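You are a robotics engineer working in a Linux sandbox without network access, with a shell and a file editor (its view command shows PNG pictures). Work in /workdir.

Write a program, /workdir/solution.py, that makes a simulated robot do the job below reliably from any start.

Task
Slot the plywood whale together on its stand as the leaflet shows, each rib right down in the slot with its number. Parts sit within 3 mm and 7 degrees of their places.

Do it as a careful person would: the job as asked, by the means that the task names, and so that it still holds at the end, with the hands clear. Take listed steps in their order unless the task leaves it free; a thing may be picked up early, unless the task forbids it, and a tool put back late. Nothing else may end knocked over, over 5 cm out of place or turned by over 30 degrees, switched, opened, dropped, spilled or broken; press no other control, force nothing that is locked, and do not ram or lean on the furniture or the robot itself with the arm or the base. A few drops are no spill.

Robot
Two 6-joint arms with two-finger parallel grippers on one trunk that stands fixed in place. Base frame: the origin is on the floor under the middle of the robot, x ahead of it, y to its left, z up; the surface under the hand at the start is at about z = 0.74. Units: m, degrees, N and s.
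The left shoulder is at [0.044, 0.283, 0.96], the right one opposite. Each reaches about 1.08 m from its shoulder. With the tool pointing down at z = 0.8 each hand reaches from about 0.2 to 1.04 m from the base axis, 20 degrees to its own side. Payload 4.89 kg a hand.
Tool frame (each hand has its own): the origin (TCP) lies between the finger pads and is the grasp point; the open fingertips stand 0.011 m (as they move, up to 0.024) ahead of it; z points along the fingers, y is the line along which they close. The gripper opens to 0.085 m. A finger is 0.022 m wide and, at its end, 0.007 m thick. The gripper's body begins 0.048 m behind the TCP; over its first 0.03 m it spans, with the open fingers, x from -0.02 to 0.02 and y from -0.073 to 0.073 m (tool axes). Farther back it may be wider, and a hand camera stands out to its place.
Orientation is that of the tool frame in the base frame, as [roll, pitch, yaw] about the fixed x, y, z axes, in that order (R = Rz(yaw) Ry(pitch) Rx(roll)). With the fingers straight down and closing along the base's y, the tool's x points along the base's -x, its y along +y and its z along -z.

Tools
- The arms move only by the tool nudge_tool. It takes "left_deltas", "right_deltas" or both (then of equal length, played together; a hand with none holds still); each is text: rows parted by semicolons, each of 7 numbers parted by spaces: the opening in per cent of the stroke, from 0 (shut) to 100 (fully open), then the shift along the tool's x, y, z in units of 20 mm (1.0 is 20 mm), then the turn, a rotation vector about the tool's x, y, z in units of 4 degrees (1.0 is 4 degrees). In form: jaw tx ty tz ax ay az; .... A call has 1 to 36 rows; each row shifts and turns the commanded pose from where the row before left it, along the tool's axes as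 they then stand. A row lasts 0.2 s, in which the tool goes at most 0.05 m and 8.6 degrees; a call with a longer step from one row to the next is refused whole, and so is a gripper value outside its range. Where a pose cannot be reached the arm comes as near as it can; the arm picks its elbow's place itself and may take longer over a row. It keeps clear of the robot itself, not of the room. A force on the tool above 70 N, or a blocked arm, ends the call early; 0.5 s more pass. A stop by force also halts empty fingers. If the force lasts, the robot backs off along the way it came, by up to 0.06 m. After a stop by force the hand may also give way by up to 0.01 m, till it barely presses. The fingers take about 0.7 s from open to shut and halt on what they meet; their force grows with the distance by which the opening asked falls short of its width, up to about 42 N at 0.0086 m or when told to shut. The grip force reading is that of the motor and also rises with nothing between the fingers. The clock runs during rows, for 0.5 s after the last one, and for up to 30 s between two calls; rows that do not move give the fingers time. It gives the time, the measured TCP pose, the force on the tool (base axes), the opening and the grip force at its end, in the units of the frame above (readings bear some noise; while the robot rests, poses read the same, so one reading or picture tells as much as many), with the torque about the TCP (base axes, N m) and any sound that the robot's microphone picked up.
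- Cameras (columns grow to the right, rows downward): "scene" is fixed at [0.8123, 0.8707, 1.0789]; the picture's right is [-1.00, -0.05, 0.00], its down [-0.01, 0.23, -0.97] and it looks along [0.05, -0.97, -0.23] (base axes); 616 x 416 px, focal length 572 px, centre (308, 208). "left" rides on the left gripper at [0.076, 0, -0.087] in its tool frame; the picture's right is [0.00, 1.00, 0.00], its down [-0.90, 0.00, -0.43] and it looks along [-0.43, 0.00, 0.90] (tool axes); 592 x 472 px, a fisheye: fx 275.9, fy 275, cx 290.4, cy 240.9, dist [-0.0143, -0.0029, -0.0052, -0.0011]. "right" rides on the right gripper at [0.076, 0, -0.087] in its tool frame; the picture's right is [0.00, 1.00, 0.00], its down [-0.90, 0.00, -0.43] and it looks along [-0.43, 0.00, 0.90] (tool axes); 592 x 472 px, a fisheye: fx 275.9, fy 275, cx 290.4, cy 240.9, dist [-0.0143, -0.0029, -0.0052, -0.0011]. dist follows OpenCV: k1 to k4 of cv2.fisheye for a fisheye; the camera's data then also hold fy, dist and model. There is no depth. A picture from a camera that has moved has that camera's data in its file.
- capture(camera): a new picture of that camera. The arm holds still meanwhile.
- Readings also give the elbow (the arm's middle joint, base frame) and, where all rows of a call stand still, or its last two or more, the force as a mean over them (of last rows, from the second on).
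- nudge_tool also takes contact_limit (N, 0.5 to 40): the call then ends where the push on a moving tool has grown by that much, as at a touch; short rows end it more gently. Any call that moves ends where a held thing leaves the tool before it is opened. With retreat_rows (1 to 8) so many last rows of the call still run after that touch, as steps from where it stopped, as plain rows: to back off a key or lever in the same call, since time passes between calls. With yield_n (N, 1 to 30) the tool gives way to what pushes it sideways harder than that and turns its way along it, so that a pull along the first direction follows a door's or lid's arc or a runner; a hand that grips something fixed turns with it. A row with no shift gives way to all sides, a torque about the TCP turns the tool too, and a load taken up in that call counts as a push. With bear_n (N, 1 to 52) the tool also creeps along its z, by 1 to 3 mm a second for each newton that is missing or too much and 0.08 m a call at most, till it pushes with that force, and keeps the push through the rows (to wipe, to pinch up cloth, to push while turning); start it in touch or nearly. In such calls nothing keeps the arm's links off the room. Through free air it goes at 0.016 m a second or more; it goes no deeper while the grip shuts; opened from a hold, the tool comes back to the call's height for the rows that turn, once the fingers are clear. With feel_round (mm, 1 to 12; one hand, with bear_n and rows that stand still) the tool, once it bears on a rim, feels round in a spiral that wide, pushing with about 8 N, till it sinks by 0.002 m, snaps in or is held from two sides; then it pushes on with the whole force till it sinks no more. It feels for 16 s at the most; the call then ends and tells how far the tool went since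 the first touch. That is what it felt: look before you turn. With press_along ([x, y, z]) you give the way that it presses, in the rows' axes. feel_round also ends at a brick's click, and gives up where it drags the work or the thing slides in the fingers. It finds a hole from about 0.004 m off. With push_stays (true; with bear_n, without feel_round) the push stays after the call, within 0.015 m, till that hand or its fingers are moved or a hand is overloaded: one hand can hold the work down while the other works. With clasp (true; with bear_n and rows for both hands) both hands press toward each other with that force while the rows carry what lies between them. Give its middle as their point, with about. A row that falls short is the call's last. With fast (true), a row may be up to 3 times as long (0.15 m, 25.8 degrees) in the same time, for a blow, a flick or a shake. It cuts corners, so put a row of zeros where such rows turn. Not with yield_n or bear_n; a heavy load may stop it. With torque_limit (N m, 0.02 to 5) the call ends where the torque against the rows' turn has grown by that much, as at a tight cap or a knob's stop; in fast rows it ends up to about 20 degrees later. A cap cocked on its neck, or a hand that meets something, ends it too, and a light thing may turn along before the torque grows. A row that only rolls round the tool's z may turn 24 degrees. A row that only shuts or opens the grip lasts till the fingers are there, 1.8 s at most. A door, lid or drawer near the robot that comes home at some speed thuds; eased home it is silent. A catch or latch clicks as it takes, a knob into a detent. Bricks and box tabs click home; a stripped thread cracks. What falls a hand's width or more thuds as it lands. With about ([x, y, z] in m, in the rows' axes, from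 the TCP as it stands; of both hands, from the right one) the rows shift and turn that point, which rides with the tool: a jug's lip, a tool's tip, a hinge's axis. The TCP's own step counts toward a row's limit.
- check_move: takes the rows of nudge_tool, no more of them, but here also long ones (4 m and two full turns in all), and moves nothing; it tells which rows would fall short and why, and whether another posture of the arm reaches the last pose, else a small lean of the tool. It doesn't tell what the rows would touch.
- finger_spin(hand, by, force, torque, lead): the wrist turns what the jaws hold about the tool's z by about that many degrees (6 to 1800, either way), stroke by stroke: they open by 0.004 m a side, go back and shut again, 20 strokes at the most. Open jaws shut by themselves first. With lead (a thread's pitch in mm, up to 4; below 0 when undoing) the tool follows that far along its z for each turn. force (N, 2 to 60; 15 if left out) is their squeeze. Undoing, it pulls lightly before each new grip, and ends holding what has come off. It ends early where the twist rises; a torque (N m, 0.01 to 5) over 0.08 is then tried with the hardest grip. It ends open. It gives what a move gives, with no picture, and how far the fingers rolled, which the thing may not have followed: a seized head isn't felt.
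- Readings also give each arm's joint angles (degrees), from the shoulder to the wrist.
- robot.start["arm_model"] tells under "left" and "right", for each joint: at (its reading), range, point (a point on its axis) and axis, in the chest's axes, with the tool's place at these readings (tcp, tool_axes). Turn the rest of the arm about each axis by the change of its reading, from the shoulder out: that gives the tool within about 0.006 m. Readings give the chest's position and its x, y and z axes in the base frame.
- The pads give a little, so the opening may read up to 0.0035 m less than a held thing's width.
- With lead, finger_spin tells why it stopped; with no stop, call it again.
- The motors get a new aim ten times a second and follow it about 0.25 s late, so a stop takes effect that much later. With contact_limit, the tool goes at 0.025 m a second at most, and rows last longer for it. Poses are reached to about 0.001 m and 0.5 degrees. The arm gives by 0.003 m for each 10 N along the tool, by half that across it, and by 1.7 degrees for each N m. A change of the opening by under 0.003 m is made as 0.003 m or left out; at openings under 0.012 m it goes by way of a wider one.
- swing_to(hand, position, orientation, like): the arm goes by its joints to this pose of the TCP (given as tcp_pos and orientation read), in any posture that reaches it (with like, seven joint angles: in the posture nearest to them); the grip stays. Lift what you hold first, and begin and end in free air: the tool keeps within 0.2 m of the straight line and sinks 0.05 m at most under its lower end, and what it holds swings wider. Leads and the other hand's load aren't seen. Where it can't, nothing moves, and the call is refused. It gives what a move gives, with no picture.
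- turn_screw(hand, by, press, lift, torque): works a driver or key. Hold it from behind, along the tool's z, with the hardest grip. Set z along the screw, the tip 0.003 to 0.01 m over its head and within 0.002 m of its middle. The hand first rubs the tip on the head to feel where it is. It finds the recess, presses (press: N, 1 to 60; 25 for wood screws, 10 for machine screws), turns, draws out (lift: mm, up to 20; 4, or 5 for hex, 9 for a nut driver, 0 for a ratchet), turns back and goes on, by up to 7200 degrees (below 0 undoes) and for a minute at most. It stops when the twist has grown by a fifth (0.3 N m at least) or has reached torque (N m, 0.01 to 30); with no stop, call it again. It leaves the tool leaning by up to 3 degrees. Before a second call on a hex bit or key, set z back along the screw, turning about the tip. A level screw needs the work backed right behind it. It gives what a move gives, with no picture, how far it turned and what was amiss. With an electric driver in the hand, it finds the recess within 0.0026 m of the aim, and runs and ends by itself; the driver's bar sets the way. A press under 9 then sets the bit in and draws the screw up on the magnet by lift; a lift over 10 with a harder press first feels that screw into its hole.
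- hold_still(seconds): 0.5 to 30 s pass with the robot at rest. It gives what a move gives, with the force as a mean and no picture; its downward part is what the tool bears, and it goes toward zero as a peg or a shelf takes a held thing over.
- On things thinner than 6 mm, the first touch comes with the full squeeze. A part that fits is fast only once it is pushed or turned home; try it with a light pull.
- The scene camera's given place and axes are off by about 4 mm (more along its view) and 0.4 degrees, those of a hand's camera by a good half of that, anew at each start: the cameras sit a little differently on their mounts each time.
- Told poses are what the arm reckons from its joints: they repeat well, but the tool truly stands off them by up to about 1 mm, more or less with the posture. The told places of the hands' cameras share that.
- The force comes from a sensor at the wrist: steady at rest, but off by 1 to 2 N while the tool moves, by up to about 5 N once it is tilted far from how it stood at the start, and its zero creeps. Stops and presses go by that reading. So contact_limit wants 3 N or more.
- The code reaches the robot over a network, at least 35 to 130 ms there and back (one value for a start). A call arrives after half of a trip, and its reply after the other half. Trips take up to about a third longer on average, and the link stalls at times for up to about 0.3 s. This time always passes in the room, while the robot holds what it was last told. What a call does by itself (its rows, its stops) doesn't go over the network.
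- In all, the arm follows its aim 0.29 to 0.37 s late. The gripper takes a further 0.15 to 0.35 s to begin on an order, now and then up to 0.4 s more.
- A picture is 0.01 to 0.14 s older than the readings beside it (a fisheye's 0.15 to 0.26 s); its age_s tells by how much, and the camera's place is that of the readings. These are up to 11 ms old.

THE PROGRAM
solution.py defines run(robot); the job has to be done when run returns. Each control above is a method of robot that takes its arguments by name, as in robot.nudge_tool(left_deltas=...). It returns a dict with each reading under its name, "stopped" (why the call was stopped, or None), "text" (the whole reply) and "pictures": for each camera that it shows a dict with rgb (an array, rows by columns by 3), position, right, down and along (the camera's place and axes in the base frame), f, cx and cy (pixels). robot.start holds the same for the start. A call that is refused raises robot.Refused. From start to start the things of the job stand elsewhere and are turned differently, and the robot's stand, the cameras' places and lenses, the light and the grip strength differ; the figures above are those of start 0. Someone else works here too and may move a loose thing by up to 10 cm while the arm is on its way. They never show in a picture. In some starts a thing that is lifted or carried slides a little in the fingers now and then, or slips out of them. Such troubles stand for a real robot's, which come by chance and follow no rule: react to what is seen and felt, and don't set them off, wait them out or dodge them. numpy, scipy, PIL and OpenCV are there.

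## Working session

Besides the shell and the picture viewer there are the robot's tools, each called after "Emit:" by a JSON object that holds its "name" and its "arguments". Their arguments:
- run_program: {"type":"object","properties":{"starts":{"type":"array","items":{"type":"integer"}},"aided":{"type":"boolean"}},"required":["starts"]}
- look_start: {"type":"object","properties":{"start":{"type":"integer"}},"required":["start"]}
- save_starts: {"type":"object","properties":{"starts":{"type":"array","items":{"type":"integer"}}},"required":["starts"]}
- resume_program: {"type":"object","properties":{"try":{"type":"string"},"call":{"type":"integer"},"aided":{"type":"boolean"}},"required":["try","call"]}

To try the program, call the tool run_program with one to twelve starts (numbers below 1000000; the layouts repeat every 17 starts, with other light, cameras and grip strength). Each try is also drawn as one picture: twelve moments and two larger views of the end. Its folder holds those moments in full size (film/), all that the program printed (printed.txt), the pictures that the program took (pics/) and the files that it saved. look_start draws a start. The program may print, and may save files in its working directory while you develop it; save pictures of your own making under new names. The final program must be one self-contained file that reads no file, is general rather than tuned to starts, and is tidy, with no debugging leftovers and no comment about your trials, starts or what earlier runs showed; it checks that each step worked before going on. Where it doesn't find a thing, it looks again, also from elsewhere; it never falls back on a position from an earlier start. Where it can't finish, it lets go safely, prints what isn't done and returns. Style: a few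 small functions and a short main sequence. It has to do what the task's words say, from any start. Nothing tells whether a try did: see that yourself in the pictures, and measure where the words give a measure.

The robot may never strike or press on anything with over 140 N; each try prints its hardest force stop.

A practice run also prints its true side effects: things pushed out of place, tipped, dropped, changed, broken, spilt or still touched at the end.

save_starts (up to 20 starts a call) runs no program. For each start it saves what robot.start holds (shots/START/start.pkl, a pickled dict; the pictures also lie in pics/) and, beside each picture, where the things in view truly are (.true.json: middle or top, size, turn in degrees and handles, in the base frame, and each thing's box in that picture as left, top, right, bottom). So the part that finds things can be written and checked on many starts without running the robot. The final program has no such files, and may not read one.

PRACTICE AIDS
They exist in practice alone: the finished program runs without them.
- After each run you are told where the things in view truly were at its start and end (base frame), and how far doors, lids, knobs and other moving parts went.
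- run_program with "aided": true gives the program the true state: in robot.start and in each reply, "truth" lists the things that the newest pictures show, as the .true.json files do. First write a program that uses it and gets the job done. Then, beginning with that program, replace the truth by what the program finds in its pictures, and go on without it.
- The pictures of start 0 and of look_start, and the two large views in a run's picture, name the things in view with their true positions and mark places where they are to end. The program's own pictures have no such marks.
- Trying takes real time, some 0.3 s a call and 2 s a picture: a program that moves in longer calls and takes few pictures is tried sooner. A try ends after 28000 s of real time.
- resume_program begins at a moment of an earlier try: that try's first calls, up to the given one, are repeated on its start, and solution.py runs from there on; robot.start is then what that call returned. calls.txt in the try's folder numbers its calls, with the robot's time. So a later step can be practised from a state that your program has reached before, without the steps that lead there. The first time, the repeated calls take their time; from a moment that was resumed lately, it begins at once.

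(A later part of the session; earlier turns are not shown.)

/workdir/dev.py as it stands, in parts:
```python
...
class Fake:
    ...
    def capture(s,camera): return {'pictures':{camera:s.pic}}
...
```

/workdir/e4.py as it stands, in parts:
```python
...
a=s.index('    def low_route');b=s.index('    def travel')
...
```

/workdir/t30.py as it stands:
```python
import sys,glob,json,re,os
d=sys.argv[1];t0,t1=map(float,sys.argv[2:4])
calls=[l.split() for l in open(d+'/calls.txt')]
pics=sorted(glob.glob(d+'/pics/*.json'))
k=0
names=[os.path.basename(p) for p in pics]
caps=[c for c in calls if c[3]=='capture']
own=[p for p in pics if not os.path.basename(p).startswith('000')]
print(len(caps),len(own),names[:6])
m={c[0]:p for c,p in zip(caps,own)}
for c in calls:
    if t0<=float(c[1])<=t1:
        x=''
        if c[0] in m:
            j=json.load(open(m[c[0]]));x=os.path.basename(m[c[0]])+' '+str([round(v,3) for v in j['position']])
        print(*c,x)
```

```bash
cd /workdir && cat src/c_*.py src/d_*.py
```

```text
# ---------------------------------------------------------------- the arms

DOWN = turn(y=180)
MOUNT = shift(75.7, 0, -87.3) @ turn(y=-25.5) @ turn(z=90)
SIDEWAYS = turn(z=90) @ turn(x=90)
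STROKE, MOST_ROWS, ROW_UNITS = 85.3, 36, (20, 20, 20, 4, 4, 4)
PALM, CAMERA = Plate(box(-58, 40, -260, -80), 80, spacing=6), Plate(box(40, 98, -125, -78), 50, spacing=6)


def tip_ahead(width):
    """How far the fingertips stand ahead of the TCP at this opening."""
    return 24 - 13 * (width / STROKE) ** 2.5


@functools.lru_cache(16)
def hand_plates(width):
    """The gripper at this opening, as (plate, pose in the tool frame)."""
    half, tip = width / 2, tip_ahead(width)
    finger = [(half + x, tip + z) for x, z in ((0, 0), (7, 0), (7, -6), (13, -6), (13, -38), (0, -38))]
    links = [(0, -45), (0.45 * half, -45), (half, tip - 38), (half + 14, tip - 36), (half + 31, tip - 44),
             (64 + half / 5, -62), (64 + half / 5, -92)]
    return [(Plate(finger, 22), SIDEWAYS), (Plate([(-x, z) for x, z in finger], 22), SIDEWAYS),
            (Plate(mirrored(links), 38, spacing=4), SIDEWAYS), (PALM, turn(x=90)), (CAMERA, turn(x=90))]


def hand_shapes(pose, width):
    return [(plate, pose @ local) for plate, local in hand_plates(round(width))]


@functools.lru_cache(None)
def rod_plate(length):
    return Plate([48 * turn(z=angle)[:2, 0] for angle in range(0, 360, 30)], length, spacing=15)


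def rod(start, direction, length):
    """A link of the arm, so many mm long."""
    pose, across = np.eye(4), unit(np.cross(direction, [0.3, 0.4, 0.5]))
    pose[:3] = np.c_[across, np.cross(direction, across), direction, start + direction * length * MM / 2]
    return rod_plate(length), pose


def swing_and_yaw(pose):
    """The tool's lean from straight down as a rotation vector, and its yaw."""
    axis = np.cross([0, 0, -1], pose[:3, 2])
    swing = unit(axis) * np.degrees(np.arctan2(norm(axis), -pose[2, 2]))
    return np.r_[swing[:2], heading((turn(*-swing) @ pose @ DOWN)[:3, 0])]


def between(start, goal, stride=30.0):
    """Poses from start to goal, at most stride mm apart; the yaw never passes through the back."""
    a, b = (np.r_[pose[:3, 3] / MM, swing_and_yaw(pose)] for pose in (start, goal))
    count = int(np.ceil(max(norm((b - a)[:3]) / stride, norm((b - a)[3:]) / min(stride / 4, 7), 1e-6)))
    return [shift(*c[:3]) @ turn(*c[3:5]) @ turn(z=c[5]) @ DOWN for c in np.linspace(a, b, count + 1)[1:]]


class Arm(Thing):
    """One arm. Its pose is the measured TCP, and aim is the commanded one."""

    def __init__(self, robot, side):
        super().__init__(side)
        self.robot, self.sign = robot, 1 if side == "left" else -1
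        self.shoulder = np.array(robot.start["chest position"]) + [0.06, 0.42 * self.sign, 0]
        self.berth = shift(480, 430 * self.sign, 1040) @ DOWN
        self.camera = Thing("camera", None, self, MOUNT)
        self.read(robot.start)
        self.aim, self.jaw, self.holds, self.other = self.pose, STROKE, False, None

    def read(self, reply):
        self.local = shift(*np.divide(reply[self.name + "_tcp_pos"], MM))
        self.local[:3, :3] = Rotation.from_euler("xyz", reply[self.name + "_orientation"], degrees=True).as_matrix()
        self.force, self.width = np.array(reply[self.name + "_wrist_force"]), reply[self.name + "_width"] / MM

    def wrist(self, poses):
        """For tool poses: the way from the shoulder to the wrist, and the axes of the wrist's first two joints."""
        wrist = poses[..., :3, 3] - 0.242 * poses[..., :3, 2] - self.shoulder
        aside = np.arcsin(0.134 / np.maximum(norm(wrist[..., :2], axis=-1), 0.2))
        azimuth = np.arctan2(wrist[..., 1], wrist[..., 0]) + self.sign * aside
        normal = np.stack([-np.sin(azimuth), np.cos(azimuth), 0 * azimuth], -1)
        return wrist, normal, unit(np.cross(poses[..., :3, 2], normal))

    def shapes(self, pose, width):
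        """The hand, the wrist's housings and the forearm, with the tool at this pose."""
        wrist, normal, link = self.wrist(pose)
        end = wrist - 0.1 * link + 0.127 * self.sign * normal
        bend = np.arccos(min((norm(end) ** 2 + 0.392 ** 2 - 0.425 ** 2) / (2 * 0.392 * norm(end)), 1))
        forearm = apply(turn(*normal * np.degrees(bend)), -unit(end))
        return [*hand_shapes(pose, width), rod(self.shoulder + wrist, -link, 165),
                rod(self.shoulder + end + 0.06 * self.sign * normal, -self.sign * normal, 190),
                rod(self.shoulder + end, forearm, 390)]

    def spare_reach(self, poses):
        """How many mm the arm could stretch beyond each pose; below zero if it cannot take the pose."""
        across, ahead = poses[..., :3, 1], poses[..., :3, 2]
        wrist, normal, link = self.wrist(poses)
        stretch = norm(np.cross(wrist - 0.1 * link, normal), axis=-1)
        awkward = ((across * np.cross(link, ahead)).sum(-1) < -0.94) | (abs((ahead * normal).sum(-1)) > 0.96)
        return np.where(awkward | (stretch < 0.25), -1000, (0.817 - stretch) / MM)

    def move(self, *goals, stride=30.0, rest=0, **options):
        """Go straight through the goals. Tells why the arm stopped early, if it did."""
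        path = [self.aim]
        for goal in goals:
            if len(path) == 1:
                path += between(path[-1], goal, stride)
            elif not near(path[-1], goal, 0.01, 0.01):
                path += [path[-1]] * 2 + between(path[-1], goal, stride)
        path += [path[-1]] * rest
        for first in range(0, len(path) - 1, MOST_ROWS):
            poses = path[first:first + MOST_ROWS + 1]
            rows = [(100 * self.jaw / STROKE, *offset(a, b) / ROW_UNITS) for a, b in zip(poses, poses[1:])]
            text = "; ".join(" ".join(f"{value:.5f}" for value in row) for row in rows)
            reply = self.robot.nudge_tool(**{self.name + "_deltas": text}, **options)
            self.read(reply)
            self.aim = poses[-1]
            if reply["stopped"] or not near(self.aim, self.pose, 8 + norm(self.force), 8):
                self.aim = self.pose
                if self.holds and "left the tool" in (reply["stopped"] or ""):
                    raise Dropped("it has slipped out of the fingers")
                return reply["stopped"] or "fell short"
        return None

    def set_jaw(self, width):
        self.jaw = width
        self.move(rest=1)

    def look(self):
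        picture = self.robot.capture(camera=self.name)["pictures"][self.name]
        axes, tool = np.array([picture["right"], picture["down"], picture["along"]]).T, self.pose.copy()
        tool[:3, :3] = Rotation.from_matrix(axes @ MOUNT[:3, :3].T).as_matrix()
        hands = [shape for arm in (self, self.other) for shape in hand_shapes(arm.pose, arm.width)]
        return View(picture, tool, self.camera, hands)

    def looking_at(self, point, azimuth, elevation, distance):
        """The tool pose from which the camera sees the point well clear of the fingers."""
        line = shift(*np.divide(point, MM)) @ turn(z=azimuth) @ turn(y=elevation)
        return line @ shift(x=-distance) @ turn(y=75) @ turn(z=90) @ inv(MOUNT)


# ---------------------------------------------------------------- the bench: what is where, and the ways between

MARGIN, SLID, FURTHEST = 20, shift(z=-13), 1.06


class Bench:
    """The two arms and all the things. A thing whose pose is not known is left out of the scene."""

    def __init__(self, robot):
        self.arms = self.left, self.right = Arm(robot, "left"), Arm(robot, "right")
        self.left.other, self.right.other = self.right, self.left
        self.slack = OF_MOUNT
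        sockets = [box(x - 3.2, x + 3.2, -12.25, 12.25) for x in (-POST_AT, POST_AT)]
        self.stand = Thing("stand", Plate(stand_outline(), 24, sockets, True, 3), colour="walnut", rest=shift(z=12))
        self.racks = [Thing("rack", Plate(grooved(95, GROOVES), 200, [], True, 4), colour="grey",
                            rest=shift(z=6) @ turn(x=90)) for _ in range(2)]
        self.holder = Thing("holder", Plate(grooved(19, [0]), 160, [], True, 4), colour="grey",
                            rest=shift(z=6) @ turn(x=90))
        self.cradle = Thing("cradle", Plate(CRADLE, 38, [], True, 3), colour="grey", rest=turn(x=90))
        self.posts = [Thing(f"post {k}", Plate(POST, creases=True)) for k in (1, 2)]
        self.ribs = [Thing(f"rib {k}", Plate(rib_outline(*size))) for k, size in enumerate(RIB_SIZES, 1)]
        self.spine, self.spout = Thing("spine", Plate(SPINE)), Thing("spout", Plate(SPOUT), colour="blue")
        self.fluke = Thing("fluke", Plate(FLUKE, 6, [box(-3.15, 3.15, -9.15, 9.15)], True))
        self.spine.put(self.holder, turn(y=-90) @ shift(61, 26.2) @ turn(z=-3.5), IN_HOLDER)
        self.fluke.put(self.cradle, turn(x=-90) @ shift(0, -9.5, 17), IN_CRADLE)
        self.parts = [*self.posts, self.spine, *self.ribs, self.spout, self.fluke]
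        for post, x in zip(self.posts, (-POST_AT, POST_AT)):
            post.seat = Thing("seat", None, self.stand, shift(x, 0, 13) @ SIDEWAYS)
        self.spine.seat = Thing("seat", None, self.stand, shift(0, 0, 12 + NOTCH_HEIGHT) @ turn(x=90))
        for part, (x, end, _, _) in zip([self.spout, *self.ribs], SLOTS):
            part.seat = Thing("seat", None, self.spine, shift(x, end) @ turn(y=90))
        self.fluke.seat = Thing("seat", None, self.spine, shift(*TENON_AT) @ shift(y=3) @ inv(SIDEWAYS))

    @property
    def scene(self):
        things = [self.stand, *self.racks, self.holder, self.cradle, *self.parts]
        return [thing for thing in things if thing.known]

    def supports(self, part):
        """What the part is slotted into."""
        return [self.stand] if part in self.posts else self.posts if part is self.spine else [self.spine]

    def load(self, arm):
        return next((part for part in self.parts if part.base is arm), None)

    def room(self, arm, pose):
        """The least distance in mm from the arm at this pose, and from what it holds, to anything else."""
        moving = arm.shapes(pose, arm.width if self.load(arm) else arm.jaw)
        moving += [(part.plate, pose @ part.local) for part in self.scene if part.base is arm]
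        fixed = [thing.shape for thing in self.scene if thing.base is not arm]
        return clearance(moving, fixed + hand_shapes(arm.other.pose, arm.other.width))

    def is_free(self, arm, corners, need):
        poses = [pose for a, b in zip(corners, corners[1:]) for pose in between(a, b, 12)]
        reached = arm.spare_reach(np.array(poses)).min() > 0
        return reached and all(self.room(arm, pose) > need for first in (4, 1, 3, 0, 2) for pose in poses[first::5])

    def ways_out(self, arm, pose, height):
        """Free ways from a pose up to a height, with a step aside first if something hangs over it."""
        need = min(self.room(arm, pose) - 2, MARGIN)
        inward = unit((arm.shoulder - pose[:3, 3])[:2])
        asides = [np.zeros(3), -50 * pose[:3, 2], *(turn(z=angle)[:3, 0] * 50 for angle in range(0, 360, 45))]
        for aside, back in itertools.product(asides, (0, 60, 140)):
            first = shift(*aside) @ pose
            top = shift(*inward * back, max(height - first[2, 3], 0) / MM) @ first
            if self.room(arm, top) > MARGIN and self.is_free(arm, [pose, first, top], need):
                yield [first, top]

    def route(self, arm, goal):
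        """Corners of a way to the goal that the arm can follow without touching anything, or None."""
        if arm.spare_reach(goal) < 0:
            return None
        if self.is_free(arm, [arm.aim, goal], MARGIN):
            return [goal]
        for rise in (0, 0.04, 0.08, 0.14):
            height = max(arm.aim[2, 3], goal[2, 3]) + rise
            ends = [itertools.islice(self.ways_out(arm, pose, height), 2) for pose in (arm.aim, goal)]
            for out, down in itertools.product(*ends):
                if self.is_free(arm, [out[1], down[1]], MARGIN):
                    return [*out, *down[::-1], goal]
        return None

    def is_roomy(self, arm, corners, need=MARGIN):
        """If the way is well within reach, and free even for a part that has slid down in the fingers."""
        return arm.spare_reach(np.array(corners)).min() > 4 and self.is_free(arm, SLID @ np.array(corners), need)

    def set_offs(self, arm, lean):
        """Free ways by which a part that has just been lifted leans outward by so many degrees and comes clear."""
        part, need = self.load(arm), min(self.room(arm, arm.aim) - 2, MARGIN)
        outward = part.pose[:3, 2] * np.sign(part.pose[0, 2])
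        leaning = about(part.middle, turn(*lean * np.cross(outward, [0, 0, 1]))) @ arm.aim
        for first in (shift(z=mm) @ leaning for mm in (0, 15, 30, 50)):
            if self.is_free(arm, [arm.aim, first], need):
                tops = [shift(*aside, mm) @ first for mm in (25, 50, 80, 120, 160)
                        for aside in ((0, 0), (40, 0), (80, 0), (-40, 0), (0, 40), (0, -40))]
                return [[first, top] for top in (first, *tops)
                        if self.is_roomy(arm, [top, top]) and self.is_free(arm, [first, top], need)]
        return []

    def run_ins(self, arm, carried, goal):
        """Free ways to the goal from a spot beside it, where the hand turns from how it has carried the part."""
        middle = apply(self.load(arm).local, self.load(arm).plate.centre)
        arrived = shift(*(apply(goal, middle) - apply(carried, middle)) / MM) @ carried
        need, slid_need = (min(self.room(arm, pose) - 2, MARGIN) for pose in (goal, SLID @ goal))
        asides = [shift(*turn(z=angle)[:2, 0] * mm) for angle in range(0, 360, 30) for mm in (80, 130)]
        ways = [[aside @ arrived, aside @ goal, goal] for aside in (shift(), *asides)]
        return [way for way in ways if self.is_roomy(arm, way[:2])
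                and self.is_roomy(arm, way[1:], slid_need) and self.is_free(arm, way[1:], max(need, 3))]

    def low_route(self, arm, goal, lean):
        """For a laden hand, the way on which a part that fell would be likeliest to stay within reach, or None.

        It leads low along the bench, and an upright part leans so that it would fall flat and not roll like a wheel.
        """
        part, starts = self.load(arm), self.set_offs(arm, lean)
        edge = min(apply(thing.pose, thing.plate.points)[:, 0].min() for thing in self.scene) - 0.03

        def risk(way):
            spots = apply_each(np.array(way) @ part.local, part.plate.centre[None])[:, 0]
            x, _, z = np.linspace(spots[:-1], spots[1:], 8).T
            leeway = np.minimum(x - edge, FURTHEST - x).clip(0.02)
            return (((z - TABLE) / leeway) ** 2).mean(1) @ norm(np.diff(spots, axis=0), axis=1)

        ends = self.run_ins(arm, starts[0][0], goal) if starts else []
        ways = [[first, top, shift(*(end[0] - top)[:2, 3] * share / MM) @ top, *end]
                for (first, top), end, share in itertools.product(starts, ends, (0, 0.5, 1))]
        return next((way for way in sorted(ways, key=risk) if self.is_roomy(arm, way[1:4])), None)

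    def travel(self, arm, goal):
        part = self.load(arm)
        leans = () if not part else (0,) if part is self.spine else (35, 20, 0)
        way = next(filter(None, (self.low_route(arm, goal, lean) for lean in leans)), None) or self.route(arm, goal)
        stopped = arm.move(*way, rest=1) if way else "no free way"
        if stopped:
            raise Trouble(f"the {arm.name} arm did not get there: {stopped}")

    def park(self, arm):
        """Take the arm out of the way; the other one first, if that blocks it."""
        if not near(arm.aim, arm.berth, 5, 5):
            if not self.route(arm, arm.berth):
                self.travel(arm.other, arm.other.berth)
            self.travel(arm, arm.berth)

    def view_of(self, arm, point, azimuth, elevation, distance):
        """A picture of the point from about this direction and distance."""
        for further, higher, aside in itertools.product((0, 40, 90), (0, 12, -12), (0, 15, -15, 35, -35)):
            pose = arm.looking_at(point, azimuth + aside, elevation + higher, distance + further)
            if arm.spare_reach(pose) > 10 and self.room(arm, pose) > MARGIN + 5 and self.route(arm, pose):
                self.travel(arm, pose)
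                return arm.look()
        raise Trouble(f"the {arm.name} hand has no place to look from")

    def track(self, views, things, spans=WIDE):
        """Bring the things, and what they stand on, up to date with new pictures."""
        loose = [thing for thing in self.scene if any(other.rides_on(thing) for other in things)]
        freedoms = [([thing], thing.play) for thing in loose] + [([view], OF_VIEW) for view in views]
        fit(views, loose, self.scene, freedoms, spans)

    def calibrate(self, views):
        """Find how the cameras sit on their mounts, from pictures of the same things from several sides."""
        mounts = [([arm.camera, *(view for view in views if view.camera is arm.camera)], OF_MOUNT) for arm in self.arms]
        still = [thing for thing in self.scene if thing.base not in self.arms]
        fit(views, still, still, [([thing], thing.play) for thing in still] + mounts)
        self.slack = OF_VIEW
```

```bash
cd /workdir && python t30.py runs/060_start228 1090 1260; cat dev.py | head -150
```

```text
322 322 ['000_left.json', '000_right.json', '000_scene.json', '003_left.json', '006_left.json', '008_left.json']
450 1104.0 s nudge_tool 
451 1104.1 s capture 498_left.json [0.723, 0.389, 0.892]
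452 1105.4 s nudge_tool 
453 1107.5 s nudge_tool 
454 1109.1 s nudge_tool 
455 1110.9 s nudge_tool 
456 1122.2 s nudge_tool 
457 1125.8 s nudge_tool 
458 1130.2 s nudge_tool 
459 1130.3 s capture 506_right.json [0.786, -0.384, 0.952]
460 1130.4 s capture 507_left.json [0.684, -0.177, 1.015]
461 1133.5 s nudge_tool 
462 1133.6 s capture 509_right.json [0.785, -0.384, 0.952]
463 1133.7 s capture 510_left.json [0.684, -0.178, 0.973]
464 1136.8 s nudge_tool 
465 1138.0 s nudge_tool 
466 1139.2 s nudge_tool 
467 1140.4 s nudge_tool 
468 1141.9 s nudge_tool 
469 1142.7 s nudge_tool 
470 1143.9 s nudge_tool 
471 1144.9 s nudge_tool 
472 1149.2 s nudge_tool 
473 1183.1 s nudge_tool 
474 1184.1 s nudge_tool 
475 1185.5 s nudge_tool 
476 1187.5 s nudge_tool 
477 1191.0 s nudge_tool 
478 1191.1 s capture 526_left.json [0.532, 0.299, 1.044]
479 1193.8 s nudge_tool 
480 1193.9 s capture 528_left.json [0.763, 0.267, 1.055]
481 1196.5 s nudge_tool 
482 1196.6 s capture 530_left.json [0.647, 0.122, 1.052]
483 1200.7 s nudge_tool 
484 1203.2 s nudge_tool 
485 1203.3 s capture 533_right.json [0.532, -0.301, 1.044]
486 1206.0 s nudge_tool 
487 1206.1 s capture 535_right.json [0.764, -0.268, 1.056]
488 1208.7 s nudge_tool 
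489 1208.9 s capture 537_right.json [0.648, -0.123, 1.052]
490 1218.9 s nudge_tool 
491 1219.0 s capture 539_right.json [0.724, -0.159, 0.929]
492 1222.8 s nudge_tool 
493 1222.9 s capture 541_right.json [0.689, 0.015, 0.993]
494 1225.7 s nudge_tool 
495 1225.8 s capture 543_right.json [0.646, 0.124, 0.948]
496 1230.8 s nudge_tool 
497 1235.3 s nudge_tool 
498 1235.4 s capture 546_left.json [0.657, 0.112, 0.962]
499 1238.1 s nudge_tool 
500 1238.2 s capture 548_left.json [0.69, 0.016, 0.994]
501 1242.1 s nudge_tool 
502 1242.2 s capture 550_left.json [0.588, -0.08, 0.913]
503 1259.2 s nudge_tool 
"""development helpers: logging, truth, drawing"""
import sys,os,pickle,json,glob,time
sys.path.insert(0,'/workdir')
import whale as W
from whale import *
np.set_printoptions(precision=2,suppress=True,linewidth=200)
def dprint(*a):
    with open('dev.txt','a') as f: print(*a,file=f)
class Proxy:
    def __init__(s,robot):
        s._r=robot;s.start=robot.start;s.Refused=robot.Refused;s.raw=None;s.n=0;s.note(robot.start)
    def note(s,o):
        s.last=o;s.clock=o.get('clock',s.__dict__.get('clock',0))
        if o.get('truth'): s.raw=o['truth']
    def __getattr__(s,k):
        f=getattr(s._r,k)
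        def g(**kw):
            o=f(**kw);s.n+=1;s.note(o)
            if o.get('stopped') and 'contact_limit' not in kw: dprint('   #',s.n,k,'STOPPED',o['stopped'][:150])
            return o
        return g
def allthings(b): return [b.stand,*b.racks,b.holder,b.cradle,*b.parts]
def seats(b): return [p.seat for p in b.parts]
def state(b):
    nodes=allthings(b)+list(b.arms)+seats(b)
    return dict(things=[(nodes.index(t.base) if t.base in nodes else None,None if t.local is None else t.local.copy(),t.play) for t in nodes],
                arms=[(a.width,a.jaw,a.aim.copy(),a.camera.local.copy()) for a in b.arms])
def restore(b,st):
    nodes=allthings(b)+list(b.arms)+seats(b);b.slack=OF_VIEW
    for t,(k,l,*pl) in zip(nodes,st['things']): t.play=pl[0] if pl else t.play;t.base=None if k is None else nodes[k];t.local=None if l is None else l.copy()
    for a,(w,j,aim,m) in zip(b.arms,st['arms']): a.width,a.jaw,a.aim,a.camera.local=w,j,aim.copy(),m.copy()
LOG=[];B=[None]
def instrument():
    look=W.Arm.look;init=W.Bench.__init__
    def binit(s,robot): init(s,robot);B[0]=s
    def dlook(s):
        v=look(s);r=s.robot;v.index=len(LOG)
        LOG.append(dict(side=s.name,call=r.n,pic={k:x for k,x in v.picture.items() if k!='rgb'},state=state(B[0]),truth=r.last.get('truth'),who=[f.name for f in __import__('traceback').extract_stack()[-5:-1]]))
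        os.makedirs('mine',exist_ok=True);cv2.imwrite('mine/%03d.png'%v.index,v.picture['rgb'][...,::-1]);pickle.dump(LOG,open('log.pkl','wb'))
        return v
    W.Arm.look=dlook;W.Bench.__init__=binit
class Fake:
    start=pickle.load(open('/workdir/shots/0/start.pkl','rb'))
    def capture(s,camera): return {'pictures':{camera:s.pic}}
class Run:
    def __init__(s,d):
        s.dir=d if os.path.isdir(d) else sorted(glob.glob('/workdir/runs/%s*'%d))[-1]
        s.log=pickle.load(open(s.dir+'/log.pkl','rb'));s.fake=Fake();s.b=Bench(s.fake)
    def view(s,i):
        l=s.log[i];restore(s.b,l['state']);s.fake.pic=dict(l['pic'],rgb=np.ascontiguousarray(cv2.imread(s.dir+'/mine/%03d.png'%(i%len(s.log)))[...,::-1]))
        v=getattr(s.b,l['side']).look();v.side=l['side'];return v
def upright(x,y,z,yaw): return shift(x*1e3,y*1e3,z*1e3)@turn(z=yaw)@turn(x=90)
def from_truth(b,T):
    """rough poses from a list of truth things"""
    g=lambda n:[t for t in T if t['name']==n]
    t=g('whale stand')[0];b.stand.local=shift(*np.multiply(t['centre'],1e3))@turn(z=t['yaw'])
    t=g('whale spine')[0];c=t['centre'];b.holder.local=upright(c[0],c[1],.746,t['yaw'])@shift(-78)@turn(y=90)
    b.spine.base=b.holder;b.spine.play=(.3,1,3,1,.3,1);b.spine.local=turn(y=-90)@shift(78-17.6,26.2)@turn(z=-3.5)
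    t=g('tail fluke')[0]
    b.cradle.local=shift(t['centre'][0]*1e3,t['centre'][1]*1e3,740)@turn(z=t['yaw']-90)@shift(y=1.5)@turn(x=90)
    items=[(b.ribs[int(np.argmin([abs(t['size'][2]*1e3-h) for w,h in RIB_SIZES]))],t) for t in g('whale rib')]+[(b.spout,g('water spout')[0])]
    items+=list(zip(b.posts,sorted(g('forked post'),key=lambda t:-t['centre'][1])))
    for rack,ref,(gx,gy) in zip(b.racks,(b.ribs[3],b.ribs[2]),((0,-50),(0,49.5))):
        t=[t for p,t in items if p is ref][0];rack.local=upright(*t['centre'][:2],.746,t['yaw'])@shift(-gx,0,gy)
    for p,t in items:
        rack=min(b.racks,key=lambda r:norm(r.pose[:2,3]-t['centre'][:2]));q=apply(inv(rack.pose),np.array(t['centre']))*1e3
        p.base=rack;p.play=IN_GROOVE;p.local=shift(min(GROOVES,key=lambda x:abs(x-q[0])),-p.plate.low[1]*1e3,q[2])@turn(y=-90)
def truth_of(i):
    T={}
    for c in ['scene','left','right']:
        for t in json.load(open(f'/workdir/shots/{i%17}/pics/000_{c}.true.json'))['things']: T[(t['name'],tuple(t['centre']))]=t
    return list(T.values())
def draw(v,things,scene,k=3,crop=True,hands=False,pad=30):
    im=cv2.resize(v.picture['rgb'][...,::-1],None,fx=k,fy=k,interpolation=cv2.INTER_CUBIC);A=[np.zeros((0,2))]
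    dot=lambda p,c:cv2.circle(im,tuple(np.int32(((p+.5)*k-.5)*16)),16 if k>1.6 else 8,c,-1,shift=4)
    for t in things:
        _,px,nm,_=seen_edges(v,t,scene);off,w=edge_offsets(v,px,nm,3);A.append(px)
        for p,o,ww in zip(px,off,w): dot(p,(0,255,0) if abs(o)<.8 and ww>.3 else (0,0,255))
    if hands:
        for plate,pose in v.hands:
            for p in v.project(apply(pose,plate.points)): dot(p,(255,255,0))
    A=np.vstack(A)*k
    if crop and not len(A): return im[:40,:40].copy()
    if crop and len(A): lo=np.maximum(A.min(0)-pad,0).astype(int);hi=(A.max(0)+pad).astype(int);im=im[lo[1]:hi[1],lo[0]:hi[0]]
    return np.ascontiguousarray(im[::-1,::-1])
def sheet(ims,Wd=1900,name='/workdir/v/a.png'):
    rows=[];cur=[]
    for im in ims:
        if cur and sum(i.shape[1] for i in cur)+im.shape[1]>Wd: rows.append(cur);cur=[]
        cur.append(im)
    rows.append(cur);out=np.zeros((sum(max(i.shape[0] for i in r) for r in rows),max(sum(i.shape[1] for i in r) for r in rows),3),np.uint8);y=0
    for r in rows:
        x=0
        for i in r: out[y:y+i.shape[0],x:x+i.shape[1]]=i;x+=i.shape[1]
        y+=max(i.shape[0] for i in r)
    cv2.imwrite(name,out)
def show(T): return str((T[:3,3]*1e3).round(1))+' yaw %.2f'%heading(T[:3,0])+' zrow '+str(np.degrees(np.arcsin(T[2,:3].clip(-1,1))).round(1))
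def my_start(): return int(os.getcwd().split('start')[-1])
def shape_residuals(V,thing,scene,span=5):
    """local points, local outward direction, outward miss in mm, weight"""
    out=[]
    for v in V:
        P,px,nm,sl=seen_edges(v,thing,scene);m,w=edge_offsets(v,px,nm,span)
        out.append(np.c_[apply(inv(thing.pose),P)*1e3,sl@thing.pose[:3,:3]*1e-3,m,w])
    return np.vstack(out)
def load_cal(n,count=12):
    R=Run(n);V=[R.view(i) for i in range(count)];st,L=pickle.load(open('/workdir/cal_%s.pkl'%n,'rb'));restore(R.b,st)
    for v,l in zip(V,L): v.local=l
    return R.b,V
def resume_state(b,run,i):
    """the things as they were known at picture i of an earlier run; the arms as they are now"""
    log=pickle.load(open(sorted(glob.glob('/workdir/runs/%s*'%run))[-1]+'/log.pkl','rb'))
    now=[(a.local.copy(),a.width) for a in b.arms];restore(b,log[i]['state'])
    for a,(l,w) in zip(b.arms,now): a.local,a.aim,a.width=l,l.copy(),w
def wrap(name,after=None,before=None,owner=W):
    f=getattr(owner,name)
    def g(*a,**k):
        pre=before(*a,**k) if before else None
        try: r=f(*a,**k)
        except Trouble as e:
            if after: after(pre,'TROUBLE %s'%e,*a,**k)
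            raise
        if after: after(pre,r,*a,**k)
        return r
    setattr(owner,name,g)
def truth_near(b,t):
    T=b.left.robot.last.get('truth') or getattr(b.left.robot,'raw',None) or []
    key=dict(post='forked post',rib='whale rib',spine='whale spine',spout='water spout',fluke='tail fluke',stand='whale stand').get(t.name.split()[0])
    T=[x for x in T if x['name']==key and 'centre' in x]
    if not T or not t.known: return ''
    x=min(T,key=lambda x:norm(t.middle-x['centre']));return 'vs truth %s'%((t.middle-x['centre'])*1e3).round(0)
def logged():
    instrument();n=lambda:'#%d'%B[0].left.robot.n;f1=lambda v:' '.join('%.1f'%x for x in v)
    def conf(pre,r,b,views,things,*a,**k):
        t=things[0];d=np.r_[(t.local-pre)[:3,3]*1e3,Rotation.from_matrix((t.local@inv(pre))[:3,:3]).as_rotvec(degrees=True)]
        dprint('  confirm',n(),[v.index for v in views],*['%s %s'%(x.name,'/'.join('%.2f'%match([v],x,b.scene) for v in views)) for x in things],'moved',f1(d),r or '',
               'SEAT '+f1(offset(W.seat_of(b,t),t.pose)) if t in b.parts and t.rides_on(b.stand) else '')
    wrap('confirm',conf,lambda b,views,things,*a,**k:things[0].local)
    wrap('choose_grip',lambda pre,r,b,p,final=True:r and dprint('  grip','' if final else 'PROVISIONAL','%s swing %s at %s lean %.0f spare %.0f width %.0f closing %.0f'%(r.arm.name,swing_and_yaw(p.pose@r.take).round(0),(r.hold[:3,3]*1e3).round(0),norm(offset(r.hold,r.take)[3:]),r.arm.spare_reach(p.pose@r.take),r.width,heading(r.hold[:3,1]))))
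    wrap('find_slipped',lambda pre,r,b,v,p,s:r and dprint('  SLIPPED',f1(offset(pre,p.local))),lambda b,v,p,s:p.local)
    wrap('find_near',lambda pre,r,b,v,p,spot:dprint('  ASTRAY',p.name,spot,len(v),r,*([show(p.pose),'match %.2f'%match(v,p,b.scene),truth_near(b,p)] if r else [])))
    wrap('put_down',lambda pre,r,b,p,*a:dprint('  PUT_DOWN',n(),r or show(p.pose)))
    wrap('hold_out',lambda pre,r,b,p:dprint('  HOLD_OUT',n(),r,show(p.pose),swing_and_yaw(p.base.pose).round()))
    GW=[];sj=W.Arm.set_jaw
    def set_jaw(a,w): p=a.pose.copy();f=a.force.copy();sj(a,w);GW.append((w,a.width,p,f))
    W.Arm.set_jaw=set_jaw
    wrap('grasp',lambda pre,r,arm,pose,w:(r==True and w<10) or dprint('  GRASP','ok' if r==True else 'FAILED',n(),'want %.1f'%w,*(['got %.1f'%GW[0][1],'off',f1(offset(pose,GW[0][2])),'F',f1(GW[0][3])] if GW else ['not reached'])),lambda *a:GW.clear())
    wrap('recover',None,lambda b,p,t:dprint('  RECOVER',n(),t))
    wrap('sweep',lambda pre,r,arm,p,seat,e:dprint('    SWEEP',n(),r or '',' '.join(SW)),lambda *a:SW.clear())
    wrap('fit_in',lambda pre,r,b,p:r and dprint('  GAVE UP',n(),r),lambda b,p:dprint(p.name,n(),'t=%.0f'%B[0].left.robot.clock,time.strftime('%H:%M:%S')))
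```

```bash
cd /workdir && python - <<'E'
import cv2,numpy as np
d='runs/060_start228/'
ims=[cv2.imread(d+'pics/'+n)[::-1,::-1] for n in ('506_right.png','507_left.png','509_right.png','510_left.png','530_left.png','537_right.png')]
ims=[cv2.resize(i,None,fx=1.1,fy=1.1) for i in ims]
cv2.imwrite('v/a.png',np.vstack([np.hstack(ims[:3]),np.hstack(ims[3:])]))
f=[cv2.imread(d+'film/'+n) for n in ('06_740s.png','07_1183s.png','08_1400s.png','09_1637s.png')]
print(f[0].shape)
cv2.imwrite('v/b.png',np.vstack([np.hstack(f[:2]),np.hstack(f[2:])]))
E
```

```text
(400, 640, 3)
```

View /workdir/v/a.png

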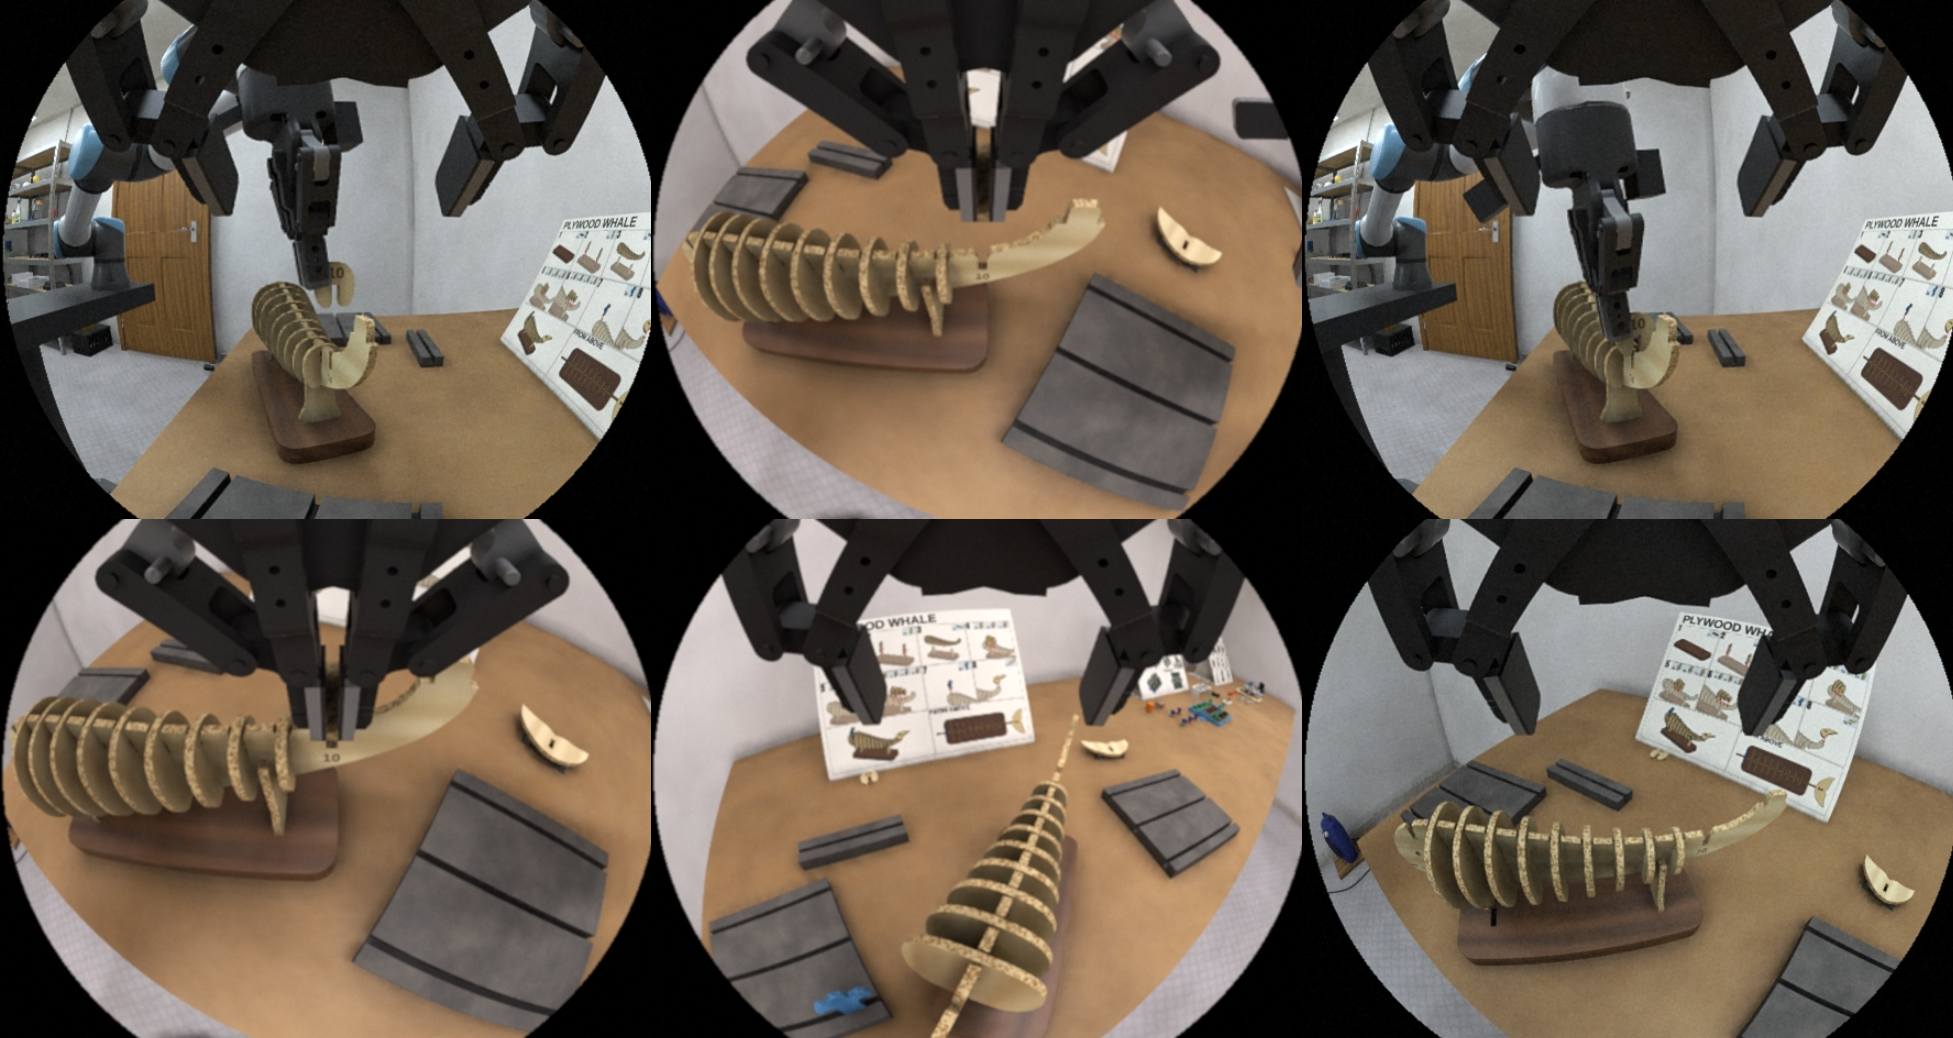

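View /workdir/v/b.png

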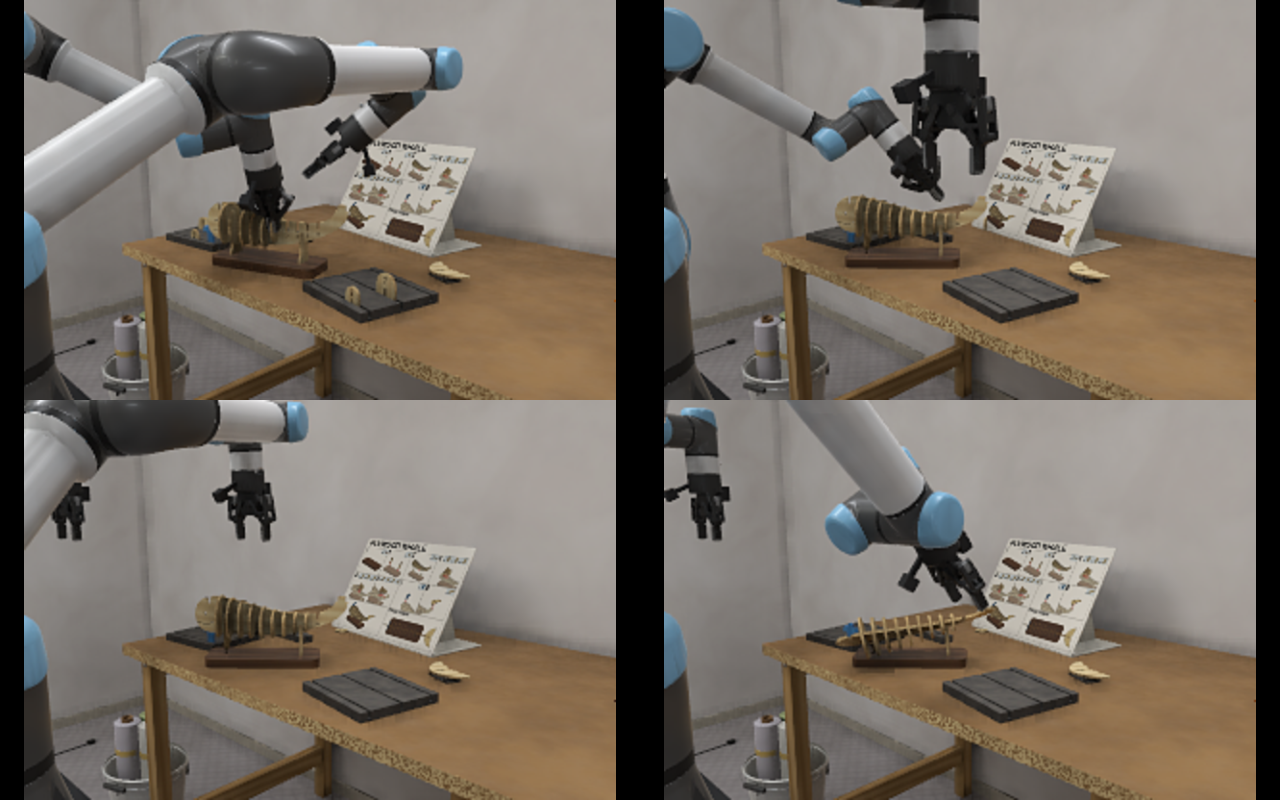

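```bash
cd /workdir && cat > solution.py <<'E'
def run(robot):
    print(robot.start["text"][:1500])
    for c in ("right","left"):
        r=robot.capture(camera=c)
    for t in r.get("truth",[]):
        if t["name"] in("whale stand","forked post","whale spine"): print(t)
E
```

```text
(no output)
```

Emit:
{"name": "resume_program", "arguments": {"try": "runs/060_start228", "call": 471, "aided": true}}

```text
start 228: the program ran to its end; ended at 1145 s after 2 calls; force stops 0; side effects: wh spine is still touched; wh rib10 is still touched; picture: runs/061_start228/film.png
truly, at the start (base frame, m): whale stand middle [0.743, -0.017, 0.752], turned -70.0 degrees; forked post middle [0.724, 0.348, 0.788], turned 5.0 degrees; forked post middle [0.69, -0.255, 0.788], turned -13.0 degrees; whale spine middle [0.944, 0.077, 0.798], turned -93.0 degrees; whale rib middle [0.876, 0.338, 0.793], turned 5.0 degrees; whale rib middle [0.817, -0.374, 0.791], turned -13.0 degrees; whale rib middle [0.765, -0.262, 0.788], turned -13.0 degrees; whale rib middle [0.81, 0.232, 0.785], turned 5.0 degrees; whale rib middle [0.841, -0.269, 0.782], turned -13.0 degrees; whale rib middle [0.885, 0.231, 0.778], turned 5.0 degrees; whale rib middle [0.742, -0.365, 0.775], turned -13.0 degrees; whale rib middle [0.801, 0.337, 0.771], turned 5.0 degrees; whale rib middle [0.67, -0.343, 0.768], turned -13.0 degrees; whale rib middle [0.731, 0.275, 0.764], turned 5.0 degrees; water spout middle [0.737, 0.208, 0.779], turned 5.0 degrees; tail fluke middle [0.957, -0.358, 0.757], turned -24.0 degrees
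truly, at the end (base frame, m): whale stand middle [0.743, -0.017, 0.752], turned -70.0 degrees; forked post middle [0.714, 0.068, 0.796], turned -70.0 degrees; forked post middle [0.776, -0.103, 0.793], turned -70.0 degrees; whale spine middle [0.754, -0.033, 0.851], turned -70.0 degrees; whale rib middle [0.712, 0.08, 0.844], turned -70.0 degrees; whale rib middle [0.72, 0.056, 0.841], turned 110.0 degrees; whale rib middle [0.729, 0.031, 0.838], turned -70.0 degrees; whale rib middle [0.738, 0.007, 0.834], turned 110.0 degrees; whale rib middle [0.747, -0.018, 0.832], turned -70.0 degrees; whale rib middle [0.755, -0.042, 0.83], turned -70.0 degrees; whale rib middle [0.765, -0.067, 0.83], turned -70.0 degrees; whale rib middle [0.774, -0.091, 0.832], turned 110.0 degrees; whale rib middle [0.783, -0.115, 0.836], turned -70.0 degrees; whale rib middle [0.804, -0.136, 0.862], turned 110.0 degrees; water spout middle [0.737, 0.208, 0.779], turned 5.0 degrees; tail fluke middle [0.957, -0.358, 0.757], turned -24.0 degrees
clock: 1144.9
left_tcp_pos: [0.784, -0.1424, 0.8842]
left_orientation: [-178.9, 13.0, -160.1]
left_wrist_force: [-1.7, 0.2, 4.5]
left_mean force: [-1.6, 0.28, 4.76]
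left_moment: [-0.02, -0.03, -0.01]
left_width: 0.0059
left_grip_force: 40.6
left_joint angles: [31.9, 65.1, 0.0, 30.1, 104.2, 99.5, 51.0]
left_elbow: [0.3829, 0.21, 1.1389]
right_tcp_pos: [0.7857, -0.2692, 0.9767]
right_orientation: [-179.6, 61.4, -90.0]
right_wrist_force: [-1.0, 2.9, 2.1]
right_mean force: [-1.19, 3.07, 2.0]
right_moment: [-0.5, -0.06, -0.2]
right_width: 0.0851
right_grip_force: 0.1
right_joint angles: [-15.5, 38.6, 0.0, 75.0, 88.0, 32.1, -119.6]
right_elbow: [0.317, -0.4841, 1.292]
left joints allow a turn about the tool's z of: [220.0, -120.0]
chest position: [-0.0002, -0.0, 0.9601]
chest axes: [[1.0, 0.0, 0.0002], [0.0, 1.0, 0.0], [-0.0002, 0.0, 1.0]]
{'name': 'whale stand', 'centre': [0.743, -0.017, 0.752], 'size': [0.27, 0.104, 0.024], 'yaw': -70.0, 'tilt': 0, 'foot_top_z': [0.74, 0.764]}
{'name': 'forked post', 'centre': [0.714, 0.068, 0.796], 'size': [0.006, 0.046, 0.085], 'yaw': -70.0, 'tilt': 2, 'foot_top_z': [0.753, 0.839]}
{'name': 'forked post', 'centre': [0.776, -0.103, 0.793], 'size': [0.006, 0.046, 0.085], 'yaw': -70.0, 'tilt': 3, 'foot_top_z': [0.75, 0.837]}
{'name': 'whale spine', 'centre': [0.754, -0.033, 0.851], 'size': [0.37, 0.006, 0.11], 'yaw': -70.0, 'tilt': 4, 'foot_top_z': [0.792, 0.909]}
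```

```bash
cd /workdir && ls runs/061_start228/pics | tail; python - <<'E'
import cv2,numpy as np,glob
d='runs/060_start228/'
a=cv2.imread(d+'pics/506_right.png')[::-1,::-1]; b=cv2.imread(d+'pics/509_right.png')[::-1,::-1]
fs=sorted(glob.glob('runs/061_start228/pics/*right.png'));c=cv2.imread(fs[-1])[::-1,::-1]
fs=sorted(glob.glob('runs/061_start228/pics/*left.png'));e=cv2.imread(fs[-1])[::-1,::-1]
ims=[cv2.resize(i[210:400,220:380],None,fx=3.5,fy=3.5,interpolation=cv2.INTER_CUBIC) for i in (a,b,c)]+[cv2.resize(e[110:300,220:380],None,fx=3.5,fy=3.5,interpolation=cv2.INTER_CUBIC)]
cv2.imwrite('v/a.png',np.hstack(ims))
E
```

```text
520_right.json
520_right.png
521_left.json
521_left.png
```

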